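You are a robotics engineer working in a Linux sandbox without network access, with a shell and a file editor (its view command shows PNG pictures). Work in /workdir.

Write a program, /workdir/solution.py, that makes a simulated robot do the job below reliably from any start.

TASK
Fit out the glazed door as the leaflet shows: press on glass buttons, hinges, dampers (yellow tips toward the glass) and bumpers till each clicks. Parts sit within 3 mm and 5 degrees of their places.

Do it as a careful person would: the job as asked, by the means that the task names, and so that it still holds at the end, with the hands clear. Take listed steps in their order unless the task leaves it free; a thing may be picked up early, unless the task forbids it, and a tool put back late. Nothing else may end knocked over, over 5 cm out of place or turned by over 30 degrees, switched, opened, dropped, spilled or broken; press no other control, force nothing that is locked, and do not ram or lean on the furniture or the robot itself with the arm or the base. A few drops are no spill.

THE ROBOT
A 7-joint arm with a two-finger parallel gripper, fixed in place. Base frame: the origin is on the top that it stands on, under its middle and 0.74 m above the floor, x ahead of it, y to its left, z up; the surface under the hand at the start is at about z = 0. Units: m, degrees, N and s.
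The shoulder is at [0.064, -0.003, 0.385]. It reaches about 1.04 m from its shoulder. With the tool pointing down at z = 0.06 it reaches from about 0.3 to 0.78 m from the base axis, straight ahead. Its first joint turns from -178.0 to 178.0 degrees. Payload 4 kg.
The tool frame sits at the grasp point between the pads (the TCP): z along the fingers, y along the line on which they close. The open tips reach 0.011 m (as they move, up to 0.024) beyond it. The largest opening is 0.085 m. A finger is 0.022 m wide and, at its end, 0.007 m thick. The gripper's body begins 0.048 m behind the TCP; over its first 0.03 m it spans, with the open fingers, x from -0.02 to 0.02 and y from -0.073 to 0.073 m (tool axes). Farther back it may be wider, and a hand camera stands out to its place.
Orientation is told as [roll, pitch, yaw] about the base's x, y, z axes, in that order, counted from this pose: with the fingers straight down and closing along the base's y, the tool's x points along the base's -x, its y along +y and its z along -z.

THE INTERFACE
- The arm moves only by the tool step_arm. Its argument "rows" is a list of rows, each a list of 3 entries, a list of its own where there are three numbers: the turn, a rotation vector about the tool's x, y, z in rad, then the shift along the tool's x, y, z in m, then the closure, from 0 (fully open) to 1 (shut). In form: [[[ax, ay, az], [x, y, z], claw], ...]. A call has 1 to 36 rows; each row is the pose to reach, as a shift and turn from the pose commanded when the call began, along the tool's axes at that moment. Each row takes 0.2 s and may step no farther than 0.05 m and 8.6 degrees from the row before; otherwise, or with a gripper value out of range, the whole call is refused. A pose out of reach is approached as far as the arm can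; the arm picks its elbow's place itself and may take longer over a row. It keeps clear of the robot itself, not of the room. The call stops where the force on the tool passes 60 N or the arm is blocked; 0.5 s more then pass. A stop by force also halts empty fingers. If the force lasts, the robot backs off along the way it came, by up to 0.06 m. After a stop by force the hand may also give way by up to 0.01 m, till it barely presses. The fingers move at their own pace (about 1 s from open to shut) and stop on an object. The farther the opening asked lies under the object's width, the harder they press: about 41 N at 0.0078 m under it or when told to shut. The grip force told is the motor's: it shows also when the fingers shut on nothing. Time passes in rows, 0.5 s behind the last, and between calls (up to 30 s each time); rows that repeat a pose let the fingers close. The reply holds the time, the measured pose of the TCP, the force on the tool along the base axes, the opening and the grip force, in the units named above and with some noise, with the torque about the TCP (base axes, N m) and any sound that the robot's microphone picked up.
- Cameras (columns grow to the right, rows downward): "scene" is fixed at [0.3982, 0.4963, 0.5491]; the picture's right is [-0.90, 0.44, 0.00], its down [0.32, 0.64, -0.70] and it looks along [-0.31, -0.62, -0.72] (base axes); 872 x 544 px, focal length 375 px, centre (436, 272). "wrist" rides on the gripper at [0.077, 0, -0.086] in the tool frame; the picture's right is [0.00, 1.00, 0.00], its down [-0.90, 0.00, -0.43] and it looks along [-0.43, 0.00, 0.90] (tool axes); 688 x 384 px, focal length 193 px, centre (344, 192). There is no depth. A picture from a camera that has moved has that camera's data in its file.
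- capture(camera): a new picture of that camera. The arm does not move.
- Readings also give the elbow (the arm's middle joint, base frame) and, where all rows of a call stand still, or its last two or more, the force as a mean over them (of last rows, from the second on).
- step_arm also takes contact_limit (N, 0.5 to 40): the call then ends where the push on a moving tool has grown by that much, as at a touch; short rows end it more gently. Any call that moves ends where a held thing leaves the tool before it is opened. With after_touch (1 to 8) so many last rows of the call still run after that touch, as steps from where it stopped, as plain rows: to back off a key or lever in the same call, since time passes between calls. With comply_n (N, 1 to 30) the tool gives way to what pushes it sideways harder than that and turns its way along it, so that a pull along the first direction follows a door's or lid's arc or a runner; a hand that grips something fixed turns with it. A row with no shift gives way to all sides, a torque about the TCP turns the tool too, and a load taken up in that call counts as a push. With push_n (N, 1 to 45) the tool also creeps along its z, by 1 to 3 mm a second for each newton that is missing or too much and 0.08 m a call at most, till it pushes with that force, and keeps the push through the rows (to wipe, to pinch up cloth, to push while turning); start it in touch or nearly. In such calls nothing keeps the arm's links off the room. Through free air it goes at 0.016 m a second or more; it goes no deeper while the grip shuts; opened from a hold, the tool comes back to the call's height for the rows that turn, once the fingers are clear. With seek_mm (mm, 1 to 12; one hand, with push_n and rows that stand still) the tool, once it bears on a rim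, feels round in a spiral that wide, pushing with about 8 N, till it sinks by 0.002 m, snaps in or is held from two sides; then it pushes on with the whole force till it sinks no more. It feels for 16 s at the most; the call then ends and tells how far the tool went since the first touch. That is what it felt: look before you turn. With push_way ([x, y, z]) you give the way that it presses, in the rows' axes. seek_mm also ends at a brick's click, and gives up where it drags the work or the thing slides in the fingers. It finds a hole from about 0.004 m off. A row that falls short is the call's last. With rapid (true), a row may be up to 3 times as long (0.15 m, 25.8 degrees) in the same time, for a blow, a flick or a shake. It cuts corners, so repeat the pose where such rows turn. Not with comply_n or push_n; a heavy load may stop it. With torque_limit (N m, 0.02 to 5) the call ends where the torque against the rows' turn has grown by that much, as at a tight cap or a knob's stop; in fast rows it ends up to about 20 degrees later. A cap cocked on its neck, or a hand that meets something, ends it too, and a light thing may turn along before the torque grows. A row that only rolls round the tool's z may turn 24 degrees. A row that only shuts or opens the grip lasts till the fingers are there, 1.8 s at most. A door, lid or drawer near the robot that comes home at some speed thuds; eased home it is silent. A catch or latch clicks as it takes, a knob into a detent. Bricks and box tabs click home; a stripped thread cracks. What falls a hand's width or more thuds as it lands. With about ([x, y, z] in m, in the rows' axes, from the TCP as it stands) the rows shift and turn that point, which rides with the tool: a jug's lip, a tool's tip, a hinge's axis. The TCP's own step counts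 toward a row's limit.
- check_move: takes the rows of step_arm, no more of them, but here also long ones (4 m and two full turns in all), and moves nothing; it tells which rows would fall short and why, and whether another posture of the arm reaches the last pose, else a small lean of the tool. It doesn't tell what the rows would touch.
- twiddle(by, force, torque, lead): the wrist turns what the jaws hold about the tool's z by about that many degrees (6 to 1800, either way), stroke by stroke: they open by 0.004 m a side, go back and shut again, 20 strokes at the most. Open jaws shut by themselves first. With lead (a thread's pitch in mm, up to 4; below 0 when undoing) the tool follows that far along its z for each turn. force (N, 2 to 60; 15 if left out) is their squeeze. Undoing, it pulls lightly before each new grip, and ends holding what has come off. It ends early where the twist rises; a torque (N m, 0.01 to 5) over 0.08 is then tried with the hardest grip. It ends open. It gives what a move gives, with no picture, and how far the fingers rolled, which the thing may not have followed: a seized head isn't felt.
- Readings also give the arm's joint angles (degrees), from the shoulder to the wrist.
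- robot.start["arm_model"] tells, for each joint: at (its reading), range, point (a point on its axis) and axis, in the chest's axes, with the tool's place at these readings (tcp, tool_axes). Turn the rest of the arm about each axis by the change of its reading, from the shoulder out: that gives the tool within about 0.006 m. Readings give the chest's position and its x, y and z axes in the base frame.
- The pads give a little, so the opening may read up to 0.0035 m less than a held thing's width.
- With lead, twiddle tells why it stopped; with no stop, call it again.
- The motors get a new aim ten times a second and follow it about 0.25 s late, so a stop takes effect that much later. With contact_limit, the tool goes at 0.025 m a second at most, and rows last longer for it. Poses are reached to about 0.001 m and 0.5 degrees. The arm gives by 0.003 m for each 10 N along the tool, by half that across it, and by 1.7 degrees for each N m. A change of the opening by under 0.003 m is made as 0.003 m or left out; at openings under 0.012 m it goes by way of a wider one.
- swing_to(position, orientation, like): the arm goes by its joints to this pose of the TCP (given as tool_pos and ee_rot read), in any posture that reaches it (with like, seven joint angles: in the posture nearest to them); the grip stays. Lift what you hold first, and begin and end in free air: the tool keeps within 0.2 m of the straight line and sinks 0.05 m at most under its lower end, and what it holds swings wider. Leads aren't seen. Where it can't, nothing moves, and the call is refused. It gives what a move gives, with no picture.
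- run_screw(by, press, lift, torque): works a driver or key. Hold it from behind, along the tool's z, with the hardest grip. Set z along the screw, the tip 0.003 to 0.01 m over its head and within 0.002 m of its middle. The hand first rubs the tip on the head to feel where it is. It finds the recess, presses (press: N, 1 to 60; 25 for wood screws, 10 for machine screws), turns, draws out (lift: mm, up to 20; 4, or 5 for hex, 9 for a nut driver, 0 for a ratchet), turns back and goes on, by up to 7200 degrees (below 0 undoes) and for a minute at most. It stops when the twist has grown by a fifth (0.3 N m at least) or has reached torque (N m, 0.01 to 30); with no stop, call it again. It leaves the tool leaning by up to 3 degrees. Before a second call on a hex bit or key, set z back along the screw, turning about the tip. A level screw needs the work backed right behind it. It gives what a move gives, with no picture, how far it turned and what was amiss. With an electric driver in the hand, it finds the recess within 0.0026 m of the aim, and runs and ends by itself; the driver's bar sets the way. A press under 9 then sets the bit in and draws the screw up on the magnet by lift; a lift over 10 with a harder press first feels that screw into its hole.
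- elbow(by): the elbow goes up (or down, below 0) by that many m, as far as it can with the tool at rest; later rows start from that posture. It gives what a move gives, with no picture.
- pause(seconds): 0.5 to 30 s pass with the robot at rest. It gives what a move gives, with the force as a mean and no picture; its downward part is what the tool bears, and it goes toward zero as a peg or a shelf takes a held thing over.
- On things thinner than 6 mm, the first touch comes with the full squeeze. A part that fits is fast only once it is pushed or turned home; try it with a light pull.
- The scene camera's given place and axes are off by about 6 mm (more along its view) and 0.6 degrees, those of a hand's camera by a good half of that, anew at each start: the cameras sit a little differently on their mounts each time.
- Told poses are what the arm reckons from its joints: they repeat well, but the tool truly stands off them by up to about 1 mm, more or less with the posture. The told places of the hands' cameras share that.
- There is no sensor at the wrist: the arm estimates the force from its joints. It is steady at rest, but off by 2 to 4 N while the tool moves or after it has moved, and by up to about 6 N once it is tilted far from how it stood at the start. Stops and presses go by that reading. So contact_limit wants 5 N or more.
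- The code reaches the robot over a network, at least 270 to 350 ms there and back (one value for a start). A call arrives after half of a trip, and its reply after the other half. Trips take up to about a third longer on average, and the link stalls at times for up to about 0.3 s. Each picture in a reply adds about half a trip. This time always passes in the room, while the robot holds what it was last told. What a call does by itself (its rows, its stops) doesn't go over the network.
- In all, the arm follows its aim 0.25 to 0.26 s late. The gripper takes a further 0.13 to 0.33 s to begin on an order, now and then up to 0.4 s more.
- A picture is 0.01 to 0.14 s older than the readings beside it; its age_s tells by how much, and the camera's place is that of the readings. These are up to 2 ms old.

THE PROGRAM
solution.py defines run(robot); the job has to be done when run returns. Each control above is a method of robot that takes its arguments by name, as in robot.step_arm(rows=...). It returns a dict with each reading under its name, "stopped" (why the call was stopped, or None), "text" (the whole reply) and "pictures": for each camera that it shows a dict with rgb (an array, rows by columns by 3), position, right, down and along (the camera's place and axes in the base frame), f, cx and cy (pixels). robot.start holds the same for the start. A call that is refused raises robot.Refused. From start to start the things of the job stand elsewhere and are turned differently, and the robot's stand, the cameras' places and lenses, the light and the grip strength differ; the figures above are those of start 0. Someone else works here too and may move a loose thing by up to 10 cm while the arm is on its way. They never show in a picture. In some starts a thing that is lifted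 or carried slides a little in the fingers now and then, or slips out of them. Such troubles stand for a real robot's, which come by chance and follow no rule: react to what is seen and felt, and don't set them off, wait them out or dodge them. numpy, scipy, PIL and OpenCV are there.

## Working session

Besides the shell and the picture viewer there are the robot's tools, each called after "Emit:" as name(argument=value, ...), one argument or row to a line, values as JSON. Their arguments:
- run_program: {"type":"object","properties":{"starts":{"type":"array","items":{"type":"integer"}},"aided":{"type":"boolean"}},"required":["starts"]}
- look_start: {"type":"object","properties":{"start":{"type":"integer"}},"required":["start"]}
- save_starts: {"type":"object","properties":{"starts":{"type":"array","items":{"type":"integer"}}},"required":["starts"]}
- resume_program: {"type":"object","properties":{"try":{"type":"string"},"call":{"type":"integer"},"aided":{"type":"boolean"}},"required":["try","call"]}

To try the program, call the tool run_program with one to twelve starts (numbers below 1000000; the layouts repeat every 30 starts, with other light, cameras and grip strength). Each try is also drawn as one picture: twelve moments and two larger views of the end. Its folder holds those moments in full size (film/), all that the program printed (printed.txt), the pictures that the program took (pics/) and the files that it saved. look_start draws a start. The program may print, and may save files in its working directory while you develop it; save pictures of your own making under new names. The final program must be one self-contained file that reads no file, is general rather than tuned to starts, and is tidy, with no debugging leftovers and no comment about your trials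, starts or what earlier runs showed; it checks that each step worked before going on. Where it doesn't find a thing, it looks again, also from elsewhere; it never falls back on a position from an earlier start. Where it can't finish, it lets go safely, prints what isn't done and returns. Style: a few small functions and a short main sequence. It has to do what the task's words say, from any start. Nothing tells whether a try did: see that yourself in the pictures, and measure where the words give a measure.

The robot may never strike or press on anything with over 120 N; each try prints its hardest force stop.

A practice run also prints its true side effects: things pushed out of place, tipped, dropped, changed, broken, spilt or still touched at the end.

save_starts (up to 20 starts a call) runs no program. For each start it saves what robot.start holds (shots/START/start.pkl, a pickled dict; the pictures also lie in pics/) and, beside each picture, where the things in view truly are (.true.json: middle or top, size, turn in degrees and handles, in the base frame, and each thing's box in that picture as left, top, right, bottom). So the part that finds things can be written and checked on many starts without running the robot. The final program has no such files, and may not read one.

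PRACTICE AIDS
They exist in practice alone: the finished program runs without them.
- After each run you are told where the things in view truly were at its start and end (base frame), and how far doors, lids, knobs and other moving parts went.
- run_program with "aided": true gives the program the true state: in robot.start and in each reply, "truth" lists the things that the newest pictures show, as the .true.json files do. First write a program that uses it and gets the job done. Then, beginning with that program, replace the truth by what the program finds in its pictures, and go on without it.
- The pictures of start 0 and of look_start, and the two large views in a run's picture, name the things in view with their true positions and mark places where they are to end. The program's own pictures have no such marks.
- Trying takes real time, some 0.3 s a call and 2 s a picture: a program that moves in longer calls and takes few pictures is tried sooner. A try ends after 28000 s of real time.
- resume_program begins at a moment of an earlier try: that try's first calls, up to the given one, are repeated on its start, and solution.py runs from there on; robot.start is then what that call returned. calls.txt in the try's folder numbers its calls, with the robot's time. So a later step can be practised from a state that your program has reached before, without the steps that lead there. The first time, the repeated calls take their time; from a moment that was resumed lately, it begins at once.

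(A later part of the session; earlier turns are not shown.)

```bash
cd /workdir; ls; wc -l src/*.py; cat build.sh b.sh sumlog.sh; cat src/a_geom.py src/b_arm.py
```

```text
__pycache__
b.sh
ba.py
build.sh
cal1.npy
cal17.npy
cand
cands.py
collect.py
collect2.py
crop.py
debug.py
dev.py
e1.py
ed.py
evalfit.py
evalsv.py
evalsv2.py
exp.py
fits.pkl
lf.py
lib0.py
m.py
m2.py
mont.py
o1.txt
o2.txt
pics
plantest.py
probe.py
prof.pkl
prof.py
runs
sc.py
sc2.py
sc3.py
shapeopt.py
shots
show.py
solution.py
src
src_v1
start0
sumlog.sh
t.py
t2.py
tight.py
v
vis0.py
  107 src/a_geom.py
  229 src/b_arm.py
  171 src/c_view.py
  355 src/d_parts.py
  177 src/e_look.py
  363 src/f_job.py
 1402 total
cd /workdir; cat src/*.py $1 > solution.py; python -m pyflakes solution.py 2>/dev/null | head; python -c "import ast;ast.parse(open('/workdir/solution.py').read())"
# usage: sh b.sh "<skip list>" maxsurveys "<drop dict>"
printf '\n_SKIP=%s\n_MAXSV=%s\n_DROP=%s\n' "${1:-[]}" "${2:-4}" "${3:-dict()}" | cat debug.py - > /tmp/dbg.py; sh build.sh /tmp/dbg.py; python -m py_compile solution.py
# usage: sh sumlog.sh runs/033*   -> the notable lines
for d in "$@"; do echo "== $d"; grep -h "!\|pop\|thud\|refused\|near\|failed\|TEST\|GAVE\|scan\|survey\|table\|stopped [a-z]\|press False\|seat inf room 0$" $d/log.txt | grep -v "held thing left\|lowered" | cut -c1-${W:-170}; done
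"""Fits out a glazed door: glass buttons, cup hinges, dampers and bumpers, in the leaflet's order.

Lengths are in metres, poses are 4 x 4 matrices, and the hand's pose is that of its fingertips.
"""
from collections import namedtuple
from copy import copy
from functools import partial
from itertools import product

import cv2
import numpy as np
from scipy import ndimage
from scipy.optimize import least_squares
from scipy.spatial import ConvexHull
from scipy.spatial.transform import Rotation

MM = 0.001
UP = np.array([0.0, 0.0, 1.0])


class Trouble(Exception):
    """A step that did not work out."""


class Dropped(Trouble):
    """A part that has left the fingers."""


# ---------------------------------------------------------------- geometry

def shift(*xyz):
    xyz = np.stack(np.broadcast_arrays(*xyz), -1) if len(xyz) == 3 else np.asarray(xyz[0], float)
    pose = np.tile(np.eye(4), xyz.shape[:-1] + (1, 1))
    pose[..., :3, 3] = xyz
    return pose


def spin(vector):
    vector = np.asarray(vector, float)
    pose = shift(np.zeros_like(vector))
    pose[..., :3, :3] = Rotation.from_rotvec(vector.reshape(-1, 3)).as_matrix().reshape(vector.shape + (3,))
    return pose


def turn(axis, degrees):
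    return spin(np.radians(degrees)[..., None] * np.eye(3)["xyz".index(axis)])


def nudge(step):
    """The pose of a shift and a rotation vector, six numbers in all."""
    return shift(step[..., :3]) @ spin(step[..., 3:])


def inverse(pose):
    return np.linalg.inv(pose)


def origin(pose):
    return pose[..., :3, 3]


def carry(pose, points):
    return points @ np.swapaxes(pose[..., :3, :3], -1, -2) + pose[..., None, :3, 3]


def unit(vector):
    return vector / np.maximum(np.linalg.norm(vector, axis=-1, keepdims=True), 1e-12)


def distance(a, b):
    return np.linalg.norm(np.subtract(a, b), axis=-1)


def angle(a, b):
    return np.degrees(np.arccos(np.clip((unit(a) * unit(b)).sum(-1), -1, 1)))


def bearing(points):
    return np.degrees(np.arctan2(points[..., 1], points[..., 0]))


def grid(*axes):
    return [a.ravel() for a in np.meshgrid(*axes, indexing="ij")]


def combine(first, second):
    return (first.reshape(-1, 1, 4, 4) @ second.reshape(1, -1, 4, 4)).reshape(-1, 4, 4)


def box(x, y, z, frame=np.eye(4)):
    """A solid block from its spans in millimetres, as its middle's pose and its half sizes."""
    spans = np.array([x, y, z]) * MM
    return frame @ shift(spans.mean(1)), np.abs(spans[:, 1] - spans[:, 0]) / 2


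def clearance(centres, radii, boxes):
    """The least gap between each set of balls and the boxes; below zero where they overlap."""
    least = np.full(centres.shape[:-2], np.inf)
    for pose, half in boxes:
        out = np.abs((centres - origin(pose)) @ pose[:3, :3]) - half
        gap = np.linalg.norm(np.maximum(out, 0), axis=-1) + np.minimum(out.max(-1), 0) - radii
        least = np.minimum(least, gap.min(-1, initial=np.inf))
    return least


def grown(boxes, margin):
    return [(pose, half + margin) for pose, half in boxes]

# ---------------------------------------------------------------- the arm

TCP_TO_TIP = 0.025
WRIST_TO_TIP = 0.3345
OPEN = 0.085
NOTHING = np.zeros((0, 3))
DOWN = np.diag([-1.0, 1.0, -1.0, 1.0])
PLATE = box((-102, 123), (-131, 217), (70, 103))
FOOT = [box((-85, 85), (-36, 36), (0, 70), shift(0.06, 0, 0) @ turn("z", a)) for a in (0, 45, 90, 135)]
POST = [box((-28, 28), (-12, 12), (100, 880), shift(-0.056, 0.17, 0) @ turn("z", a)) for a in (0, 45, 90, 135)]
COLUMN = box((10, 110), (-50, 50), (100, 430))
HEAD = box((-85, 38), (105, 235), (785, 890))
STAND = [PLATE, HEAD] + FOOT + POST
Way = namedtuple("Way", "cost poses joints")


def hand_balls(opening):
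    """Balls that wrap the fingers, the gripper's body and its fittings, with a margin on all but the pads."""
    half = opening / 2 / MM
    back = max(0.0, opening / MM - 30) ** 2 / 230
    balls = [(x, side * (half + y), -z - back, 1) for side in (-1, 1) for x in (-10, 0, 10)
             for y in (1, 6.5) for z in (1, 9, 18, 28, 38)]
    balls += [(x, side * y, z, r) for side in (-1, 1) for x in (-8, 8) for y, z, r in
              ((half + 11, -48 - back, 12), (half + 20, -64, 14), (0.25 * half + 48, -86, 15), (22, -92, 16), (45, -108, 15))]
    balls += [(0, 0, z, 44) for z in (-145, -175, -205, -235, -265)] + [(0, 0, -300, 56), (0, 0, -335, 60)]
    balls += [(81, 0, -130, 27), (55, 0, -140, 18)] + [(62, y, -181, 25) for y in (-30, 0, 30)]
    balls += [(-45, y, z, 18) for y in (-12, 12) for z in (-122, -143)]
    balls = np.array(balls) * MM
    return balls[:, :3], balls[:, 3]


class Arm:
    """Kinematics, clearance checks and the robot's moves."""

    def __init__(self, robot):
        self.robot, self.closure, self.load, self.clicks, self.pops = robot, 0.0, NOTHING, 0, 0
        model, chest = robot.start["arm_model"], np.array(robot.start["chest position"])
        self.axes, self.pivots = unit(np.array(model["axis"])), np.array(model["point"]) + chest
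        self.tool = shift(np.array(model["tcp"]) + chest)
        self.tool[:3, :3] = Rotation.from_matrix(np.array(model["tool_axes"]).T).as_matrix()
        links = self.links(-np.array(model["at"]))
        self.tool = links[6] @ self.tool @ shift(0, 0, TCP_TO_TIP)
        self.pivots = carry(links, self.pivots[:, None])[:, 0]
        self.axes = (links[:, :3, :3] @ self.axes[..., None])[..., 0]
        self.wrist, self.limits = origin(self.tool @ shift(0, 0, -WRIST_TO_TIP)), np.array(model["range"])
        self.note(robot.start)

    def note(self, reply):
        self.reply, self.joints = reply, np.array(reply["joint angles"])
        turned = spin(Rotation.from_euler("xyz", reply["ee_rot"], degrees=True).as_rotvec())
        self.pose = shift(reply["tool_pos"]) @ turned @ DOWN @ shift(0, 0, TCP_TO_TIP)
        self.width = reply["grip_width"]
        self.clicks += str(reply.get("heard")).count("snap")
        self.pops += str(reply.get("heard")).count("pop")
        if len(self.load) and self.width < 0.005:
            self.load = NOTHING
            raise Dropped("the part has left the fingers")

    def links(self, joints):
        pose, poses = np.eye(4), []
        for k in range(joints.shape[-1]):
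            step = spin(np.radians(joints[..., k, None]) * self.axes[k])
            step[..., :3, 3] = self.pivots[k] - step[..., :3, :3] @ self.pivots[k]
            pose = pose @ step
            poses.append(pose)
        return np.stack(poses, -3)

    def hands(self, joints):
        return self.links(joints)[..., 6, :, :] @ self.tool

    def reach(self, joints, point, target):
        """Bends the shoulder and the elbow till the point, which rides on the forearm, is at the target."""
        joints, moving = joints.copy(), [0, 1, 3]
        for _ in range(9):
            links = self.links(joints[..., :4])[..., moving, :, :]
            place = carry(links[..., 2, :, :], point[..., None, :])
            axes = (links[..., :3, :3] @ self.axes[moving, :, None])[..., 0]
            rates, miss = np.cross(axes, place - carry(links, self.pivots[moving, None])[..., 0, :]), target - place[..., 0, :]
            step = np.linalg.solve(rates @ np.swapaxes(rates, -1, -2) + 1e-4 * np.eye(3), rates @ miss[..., None])
            joints[..., moving] += np.clip(np.degrees(step[..., 0]), -25, 25)
        return joints, np.linalg.norm(miss, axis=-1)

    def solve(self, poses, swivel, flipped):
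        """Joint angles for each pose with the given elbow swivel and wrist side, and their room to the limits."""
        wrist = origin(poses @ shift(0, 0, -WRIST_TO_TIP))
        joints = np.zeros(wrist.shape[:-1] + (4,)) + (0, 35, 0, 100)
        joints[..., 2] = swivel
        joints[..., 0] = bearing(wrist - self.pivots[1]) + 0.6 * joints[..., 2]
        joints, miss = self.reach(joints, self.wrist, wrist)
        rest = (inverse(self.links(joints)[..., 3, :, :]) @ poses @ inverse(self.tool))[..., :3, :3]
        side = np.where(flipped, -1, 1) * np.ones(rest.shape[:-2])
        sense = np.sign(self.axes[[4, 5, 6], [2, 1, 2]])
        side = side * sense[1]
        hand = np.stack([np.arctan2(side * rest[..., 1, 2], side * rest[..., 0, 2]),
                         side * np.arccos(np.clip(rest[..., 2, 2], -1, 1)),
                         np.arctan2(side * rest[..., 2, 1], -side * rest[..., 2, 0])], -1)
        joints = np.concatenate([joints, np.degrees(hand) * sense], -1)
        room = np.minimum(joints - self.limits[:, 0], self.limits[:, 1] - joints) - (8, 4, 8, 2, 15, 6, 12)
        return joints, np.where(miss < 2 * MM, room.min(-1), -90)

    def arm_gap(self, joints, boxes):
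        points = np.array([self.pivots[1], self.pivots[3], self.wrist])
        points = carry(self.links(joints[..., :4])[..., [0, 2, 3], :, :], points[:, None])[..., 0, :]
        along = np.linspace(0.2, 1, 7)[:, None]
        centres = [points[..., k:k + 1, :] * (1 - along) + points[..., k + 1:k + 2, :] * along for k in (0, 1)]
        return clearance(np.concatenate(centres, -2), 0.065, boxes + STAND)

    def hand_gap(self, poses, opening, boxes):
        centres, radii = hand_balls(opening)
        return clearance(carry(poses, centres), radii, boxes + STAND + [COLUMN])

    def postures(self, paths, boxes):
        """For each path of hand poses: the best joint angles to begin it with, and their cost (inf if none do)."""
        swivel, flipped = grid([-60, -30, 0, 30, 60], [False, True])
        poses = np.repeat(paths[:, None], len(swivel), 1)
        joints, room = self.solve(poses, swivel[:, None], flipped[:, None])
        jumps = np.abs(np.diff(joints, axis=2)).max((2, 3), initial=0)
        first = joints[:, :, 0]
        cost = (np.abs(swivel) / 60 + np.abs(first[..., 4]) / 90 + np.abs(first - self.joints).max(-1) / 200
                + np.clip(1 - np.abs(joints[..., 5]).min(-1) / 20, 0, 1) + np.clip(1 - room.min(-1) / 8, 0, 1))
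        good = (room.min(-1) > 0) & (jumps < 70)
        good[good] = self.arm_gap(joints[good], boxes).min(-1) > 0
        cost[~good] = np.inf
        best = cost.argmin(1)
        return first[np.arange(len(paths)), best], cost.min(1)

    def choose(self, paths, costs, opening, boxes):
        """The cheapest of the paths that the hand and the arm can follow, as a Way."""
        order, best = np.argsort(costs)[:np.isfinite(costs).sum()], Way(np.inf, None, None)
        for chunk in np.array_split(order, max(1, len(order) // 100)):
            if not len(chunk) or costs[chunk[0]] >= best.cost:
                break
            chunk = chunk[self.hand_gap(paths[chunk], opening, boxes).min(-1) > 0]
            if len(chunk):
                joints, effort = self.postures(paths[chunk], boxes)
                k = np.argmin(costs[chunk] + effort)
                best = min(best, Way(costs[chunk[k]] + effort[k], paths[chunk[k]], joints[k]), key=lambda way: way.cost)
        return best

    def detours(self, goal):
        """Rows of joint angles that lead to the goal: straight first, then with the fingertips on arcs ever higher up."""
        ends = np.array([self.joints, goal])
        tips, span = origin(self.hands(ends)), np.abs(goal - self.joints).max()
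        yield np.linspace(*ends, 2 + int(span / 70))
        parts = np.linspace(0.05, 0.95, 2 + int(max(span / 50, distance(*tips) / 0.25)))[:, None]
        joints = ends[0] + parts * (ends[1] - ends[0])
        points = origin(inverse(self.links(joints)[:, 3]) @ self.hands(joints))
        polar = np.c_[bearing(tips), distance(tips[:, :2], 0), tips[:, 2]]
        heading, radius, level = (polar[0] + parts * (polar[1] - polar[0])).T
        for height, pull in product((0.08, 0.11, 0.14, 0.18, 0.24, 0.32, 0.42), (0, 1)):
            out = radius + pull * (0.46 - radius) * np.sin(np.pi * parts[:, 0]) ** 0.5
            targets = origin(turn("z", heading) @ shift(out, 0, np.maximum(level, height)))
            yield np.vstack([ends[0], np.clip(self.reach(joints, points, targets)[0], *(self.limits + (3, -3)).T), goal])

    def route(self, goal, boxes):
        """Joint angles to pass on the way to the goal, keeping clear of the boxes; a load is carried low."""
        margin, found = 0.02 if len(self.load) else 0.04, []
        for corners in self.detours(goal):
            steps = np.concatenate([np.linspace(a, b, 3 + int(np.abs(b - a).max() / 3)) for a, b in zip(corners, corners[1:])])
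            poses = self.hands(steps)
            tips = origin(poses)
            gap = np.min([self.hand_gap(poses, self.width, boxes), 3 * self.arm_gap(steps, boxes),
                          clearance(carry(poses, self.load), 0, boxes + STAND)], 0)
            wanted = np.minimum(gap[0] + 0.3 * distance(tips, tips[0]), gap[-1] + 0.3 * distance(tips, tips[-1]))
            lack = max(0, (np.minimum(margin, wanted - 0.004) - gap).max())
            rise = max(0, tips[:, 2].max() - tips[[0, -1], 2].max() - 0.02) if len(self.load) else 0
            if gap.min() > min(gap[0], 0) - 0.004:
                found.append((10 * lack + rise, corners))
            if found and found[-1][0] == 0:
                break
        if not found:
            raise Trouble("no clear route")
        return min(found, key=lambda entry: entry[0])[1][1:]

    def swing(self, joints, pose=None, splits=3):
        """Swings to these joint angles; a swing that is refused is made in two halves."""
        pose = self.hands(joints) if pose is None else pose
        tcp = pose @ shift(0, 0, -TCP_TO_TIP)
        angles = Rotation.from_matrix((tcp @ DOWN)[:3, :3]).as_euler("xyz", degrees=True)
        try:
            self.note(self.robot.swing_to(position=origin(tcp).tolist(), orientation=angles.tolist(), like=joints.tolist()))
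        except self.robot.Refused as refusal:
            if not splits:
                raise Trouble(f"a swing was refused: {refusal}") from None
            self.swing((self.joints + joints) / 2, None, splits - 1)
            self.swing(joints, pose, splits - 1)
        if splits and "left the tool" in str(self.reply["stopped"]):
            self.swing(joints, pose, splits - 1)
        if distance(origin(self.pose), origin(pose)) > 0.01:
            raise Trouble("a swing fell short")

    def travel(self, way, boxes):
        """Swings to the first pose of the way."""
        if way.poses is None:
            raise Trouble("no clear way for the arm")
        for joints in self.route(way.joints, boxes)[:-1]:
            self.swing(joints)
        self.swing(way.joints, way.poses[0])

    def move(self, pose, pace=0.03, rest=1, **options):
        """Moves the fingertips along a straight line; tells whether they got there."""
        to_tcp = shift(0, 0, -TCP_TO_TIP)
        step = inverse(self.pose) @ pose
        twist = Rotation.from_matrix(step[:3, :3]).as_rotvec()
        count = int(min(30, 1 + max(np.linalg.norm(origin(step)) / pace, np.degrees(np.linalg.norm(twist)) / 6)))
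        rows = []
        for part in [*np.linspace(0, 1, count + 1)[1:], *[1.0] * rest]:
            tcp = inverse(to_tcp) @ nudge(np.r_[origin(step), twist] * part) @ to_tcp
            rows.append([(twist * part).tolist(), origin(tcp).tolist(), self.closure])
        self.note(self.robot.step_arm(rows=rows, **options))
        return not self.reply["stopped"] and distance(origin(self.pose), origin(pose)) < 0.003

    def settle(self, pose):
        for _ in range(3):
            if distance(origin(self.pose), origin(pose)) > 0.3 * MM:
                self.move(pose)

    def stay(self, rows=1, **options):
        self.note(self.robot.step_arm(rows=[[[0, 0, 0], [0, 0, 0], self.closure]] * rows, **options))

    def grip(self, opening, **options):
        self.closure = float(np.clip(1 - opening / OPEN, 0, 1))
        self.stay(**options)

    def downward(self, force):
        """The options for pushing straight down with that force."""
        return {"push_n": force, "push_way": (-self.pose[2, :3]).tolist()}
```

```bash
cd /workdir; cat src/c_view.py
```

```text
# ---------------------------------------------------------------- pictures

class View:
    """One picture with its camera; mount is the correction of the camera's told pose."""

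    def __init__(self, picture, mount=np.zeros(6), hand=None, opening=OPEN):
        self.rgb, self.focal, self.hand = picture["rgb"], picture["f"], hand
        self.centre = np.array([picture["cx"], picture["cy"]]) - 0.5
        self.told = shift(picture["position"])
        self.told[:3, :3] = Rotation.from_matrix(np.array([picture[k] for k in ("right", "down", "along")]).T).as_matrix()
        self.pose = self.told @ nudge(mount)
        self.tone = np.log(cv2.GaussianBlur(self.rgb.astype(np.float32), (0, 0), 0.6) + 6)
        self.free = np.ones(self.rgb.shape[:2], np.float32)
        if hand is not None:
            self.cover_hand(opening / 2 / MM)
        self.linear, self.blurs = np.dstack([cv2.GaussianBlur(self.rgb.astype(np.float32), (0, 0), 0.5), self.free]), {}

    def blurred(self, span):
        """The tones, blurred for edges of that width, with the mask of what the hand leaves free."""
        if span not in self.blurs:
            self.blurs[span] = np.dstack([cv2.GaussianBlur(self.tone, (0, 0), 0.45 * span), self.free])
        return self.blurs[span]

    def cover_hand(self, half):
        back = max(0.0, 2 * half - 30) ** 2 / 230
        hulls = [list(product((-21, 21), (-42, 42), (-100, -76)))]
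        for side in (-1, 1):
            hulls.append(list(product((-11.5, 11.5), (side * (half - 0.5), side * (half + 9)), (0.5 - back, -40 - back))))
            knuckle = list(product((-15, 15), (side * (half + 1), side * (half + 20)), (-36 - back,)))
            hulls.append(knuckle + list(product((-21, 21), (side * 6, side * 76), (-96,))))
            hulls.append(knuckle + list(product((-16, 16), (side * (half + 38),), (-52 - back, -96))))
        for hull in hulls:
            self.paint(hull, 0)
        if half < 14:
            self.paint(list(product((-11, 11), (-half + 0.5, half - 0.5), (5, -34))), 1)

    def paint(self, corners, value):
        pixels = self.project(carry(self.hand, np.array(corners) * MM)).astype(np.float32)
        cv2.fillConvexPoly(self.free, np.round(cv2.convexHull(pixels)).astype(np.int32), value)

    def project(self, points, pose=None):
        pose = self.pose if pose is None else pose
        local = (points - origin(pose)) @ pose[:3, :3]
        return local[..., :2] / np.maximum(local[..., 2:], 0.01) * self.focal + self.centre

    def ray(self, pixels):
        slope = (np.asarray(pixels, float) - self.centre) / self.focal
        return unit(slope @ self.pose[:3, :2].T + self.pose[:3, 2])

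    def ground(self, pixels, height):
        ray = self.ray(pixels)
        return origin(self.pose) + ray * (height - self.pose[2, 3]) / np.minimum(ray[..., 2:], -0.01)

    def flat(self, image, frame, size, cell):
        """The image as seen square on to the frame's x-y plane: rows follow y, columns x."""
        x, y = (np.arange(-round(s / cell / 2), round(s / cell / 2) + 1) * cell for s in size)
        points = carry(frame, np.stack([*np.meshgrid(x, y), np.zeros((len(y), len(x)))], -1))
        return sample(image, self.project(points))


def sample(image, pixels):
    """Bilinear values of the image at the pixels; zero outside."""
    places = np.clip(pixels, -9, 9999).astype(np.float32).reshape(-1, 2)
    count = len(places)
    places = np.pad(places, ((0, 1024 - count % 1024), (0, 0))).reshape(-1, 1024, 2)
    values = cv2.remap(image, places, None, cv2.INTER_LINEAR)
    return values.reshape((-1,) + image.shape[2:])[:count].reshape(pixels.shape[:-1] + image.shape[2:])


def ramp(value, low, high):
    return np.clip((value - low) / (high - low), 0, 1)


# ---------------------------------------------------------------- the door

DOOR_TOP = 0.034
BUTTON_HOLES = [(x, y) for x in (0.14, -0.14) for y in (0.045, -0.045)]
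CUP_HOLES = [(0.115, -0.1175), (-0.115, -0.1175)]
BUMPER_HOLES = [(0.17, 0.12), (-0.17, 0.12)]
SMALL_HOLES = ([(x, y, 0.005) for x, y in BUTTON_HOLES] + [(x, y, 0.008) for x, y in BUMPER_HOLES]
               + [(x + side, y + 0.0095, 0.008) for x, y in CUP_HOLES for side in (-0.0225, 0.0225)])


def door_boxes(door, leaflet):
    """The bench, the door in its jig, and what stands behind it: the leaflet, the wall and things along the wall."""
    bench = door @ shift(0, 0, -DOOR_TOP)
    spans = [((-1500, 1500), (-1000, 1000), (-100, 0)), ((-212, 212), (-212, 162), (0, 15)),
             ((-190, 190), (-140, 140), (0, 34.5)), ((-208, 208), (-32, 32), (0, 30)), ((-42, 42), (-160, 160), (0, 30)),
             ((94, 136), (-196, -170), (0, 38.5)), ((-136, -94), (-196, -170), (0, 38.5)),
             ((-1500, 1500), (390, 600), (0, 2000)), ((-800, -560), (255, 400), (0, 200)), ((540, 800), (230, 400), (0, 80))]
    return [box(*span, bench) for span in spans] + [box((-300, 300), (-4, 100), (0, 320), door @ leaflet @ turn("x", -27))]


def spot_door(views):
    """A rough pose of the door's top: its frame is greener than the jig, and the label on its hinge side is blue."""
    cell, centre = 0.005, shift(0.35, 0, DOOR_TOP)
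    seen, hues = 0, 0
    for view in views:
        r, g, b = cv2.split(view.tone)
        layers = view.flat(cv2.merge([view.free * (view.tone.max(-1) > 3.7), g - r, b - r]), centre, (1.2, 1.6), cell)
        weight, hue = layers[..., :1], layers[..., 1:]
        around = cv2.blur(weight * hue, (15, 15)) / (cv2.blur(weight, (15, 15))[..., None] + 1e-3)
        seen, hues = seen + weight, hues + weight * np.tanh((hue - around) / (0.08, 0.5))
    green, blue = cv2.split((hues / np.maximum(seen, 1)).astype(np.float32))
    points = np.stack([*np.meshgrid(*[np.arange(-54, 55) * cell] * 2), np.zeros((109, 109))], -1)
    best = (-1, None)
    for yaw in np.arange(0, 360, 1.5):
        x, y, _ = np.moveaxis(carry(turn("z", -yaw), points), -1, 0)
        beyond = np.maximum(np.abs(x) - 0.19, np.abs(y) - 0.14)
        rim = -np.clip(beyond / cell, -1, 1) * (np.abs(beyond) < 0.02) / 1800
        label = ((np.abs(x) < 0.025) & (np.abs(y + 0.112) < 0.015)) / 200
        score = cv2.filter2D(green, -1, rim.astype(np.float32)) + cv2.filter2D(blue, -1, label.astype(np.float32))
        row, column = np.unravel_index(score.argmax(), score.shape)
        place = shift((column - score.shape[1] // 2) * cell, (row - score.shape[0] // 2) * cell, 0)
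        best = max(best, (score.max(), centre @ place @ turn("z", yaw)), key=lambda entry: entry[0])
    return best[1]


def spot_leaflet(views, door):
    """The leaflet's foot in the door's frame: the line behind the jig at which the bench gives way to white card."""
    y, yaw = grid(np.arange(0.178, 0.225, MM), np.arange(-6, 6.1, 0.5))
    across, along = grid(np.array([-5, -2, 2, 5]) * MM, np.linspace(-0.12, 0.12, 25))
    feet, score = shift(0, y, -DOOR_TOP) @ turn("z", yaw), 0
    for view in views:
        pixels = view.project(carry(door @ feet, origin(shift(along, across, 0)))).reshape(len(feet), 4, -1, 2)
        blue, free = sample(view.tone[..., 2], pixels), sample(view.free, pixels)
        score = score + (np.tanh(blue[:, 2:].mean(1) - blue[:, :2].mean(1)) * (free.min(1) > 0.95)).sum(1)
    return feet[np.argmax(score)]


def spot_hole(view, frame, diameter, radius):
    """The pixel of the middle of a dark hole that lies within the radius of the frame's origin, or None."""
    cell, size = 0.25 * MM, 2 * radius + 2 * diameter
    green, free = (view.flat(layer, frame, (size, size), cell) for layer in (view.rgb[..., 1].astype(np.float32), view.free))
    paint = np.percentile(green, 70)
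    labels, count = ndimage.label(green < 0.62 * paint)
    for k in range(1, count + 1):
        blob = labels == k
        around = ndimage.binary_dilation(blob, iterations=6)
        if not 0.55 < blob.sum() * cell ** 2 / (np.pi / 4 * diameter ** 2) < 1.3 or free[around].min() < 1:
            continue
        rim = np.median(green[around & ~ndimage.binary_dilation(blob, iterations=4)])
        if rim < 0.75 * paint:
            continue
        weight = ramp(green, 0.85 * rim, 0.45 * paint)
        y, x = (np.array(ndimage.center_of_mass(weight * around)) - len(green) // 2) * cell
        if np.hypot(x, y) < radius:
            return view.project(origin(frame @ shift(x, y, 0)))
    return None


def gauge_door(views, door, radius):
    """The door's pose and the camera's mount that best explain where the small holes appear."""
    sights = [(view, np.array([x, y, 0]), spot_hole(view, door @ shift(x, y, 0), diameter, radius))
              for view in views for x, y, diameter in SMALL_HOLES]
    sights = [sight for sight in sights if sight[2] is not None]
    if len(sights) < 12:
        raise Trouble("too few of the door's holes were seen")
    spread = np.array([0.004] * 3 + [0.007] * 3 + [0.02, 0.02, 0.002, 0.1])

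    def moved(x):
        return door @ nudge(np.r_[x[6:9], 0, 0, x[9]])

    def misses(x):
        pose, mount = moved(x), nudge(x[:6])
        return np.concatenate([view.project(carry(pose, hole[None])[0], view.told @ mount) - pixel
                               for view, hole, pixel in sights] + [0.3 * x / spread])

    fit = least_squares(misses, np.zeros(10), x_scale=spread, loss="soft_l1", f_scale=0.5)
    return moved(fit.x), fit.x[:6]
```

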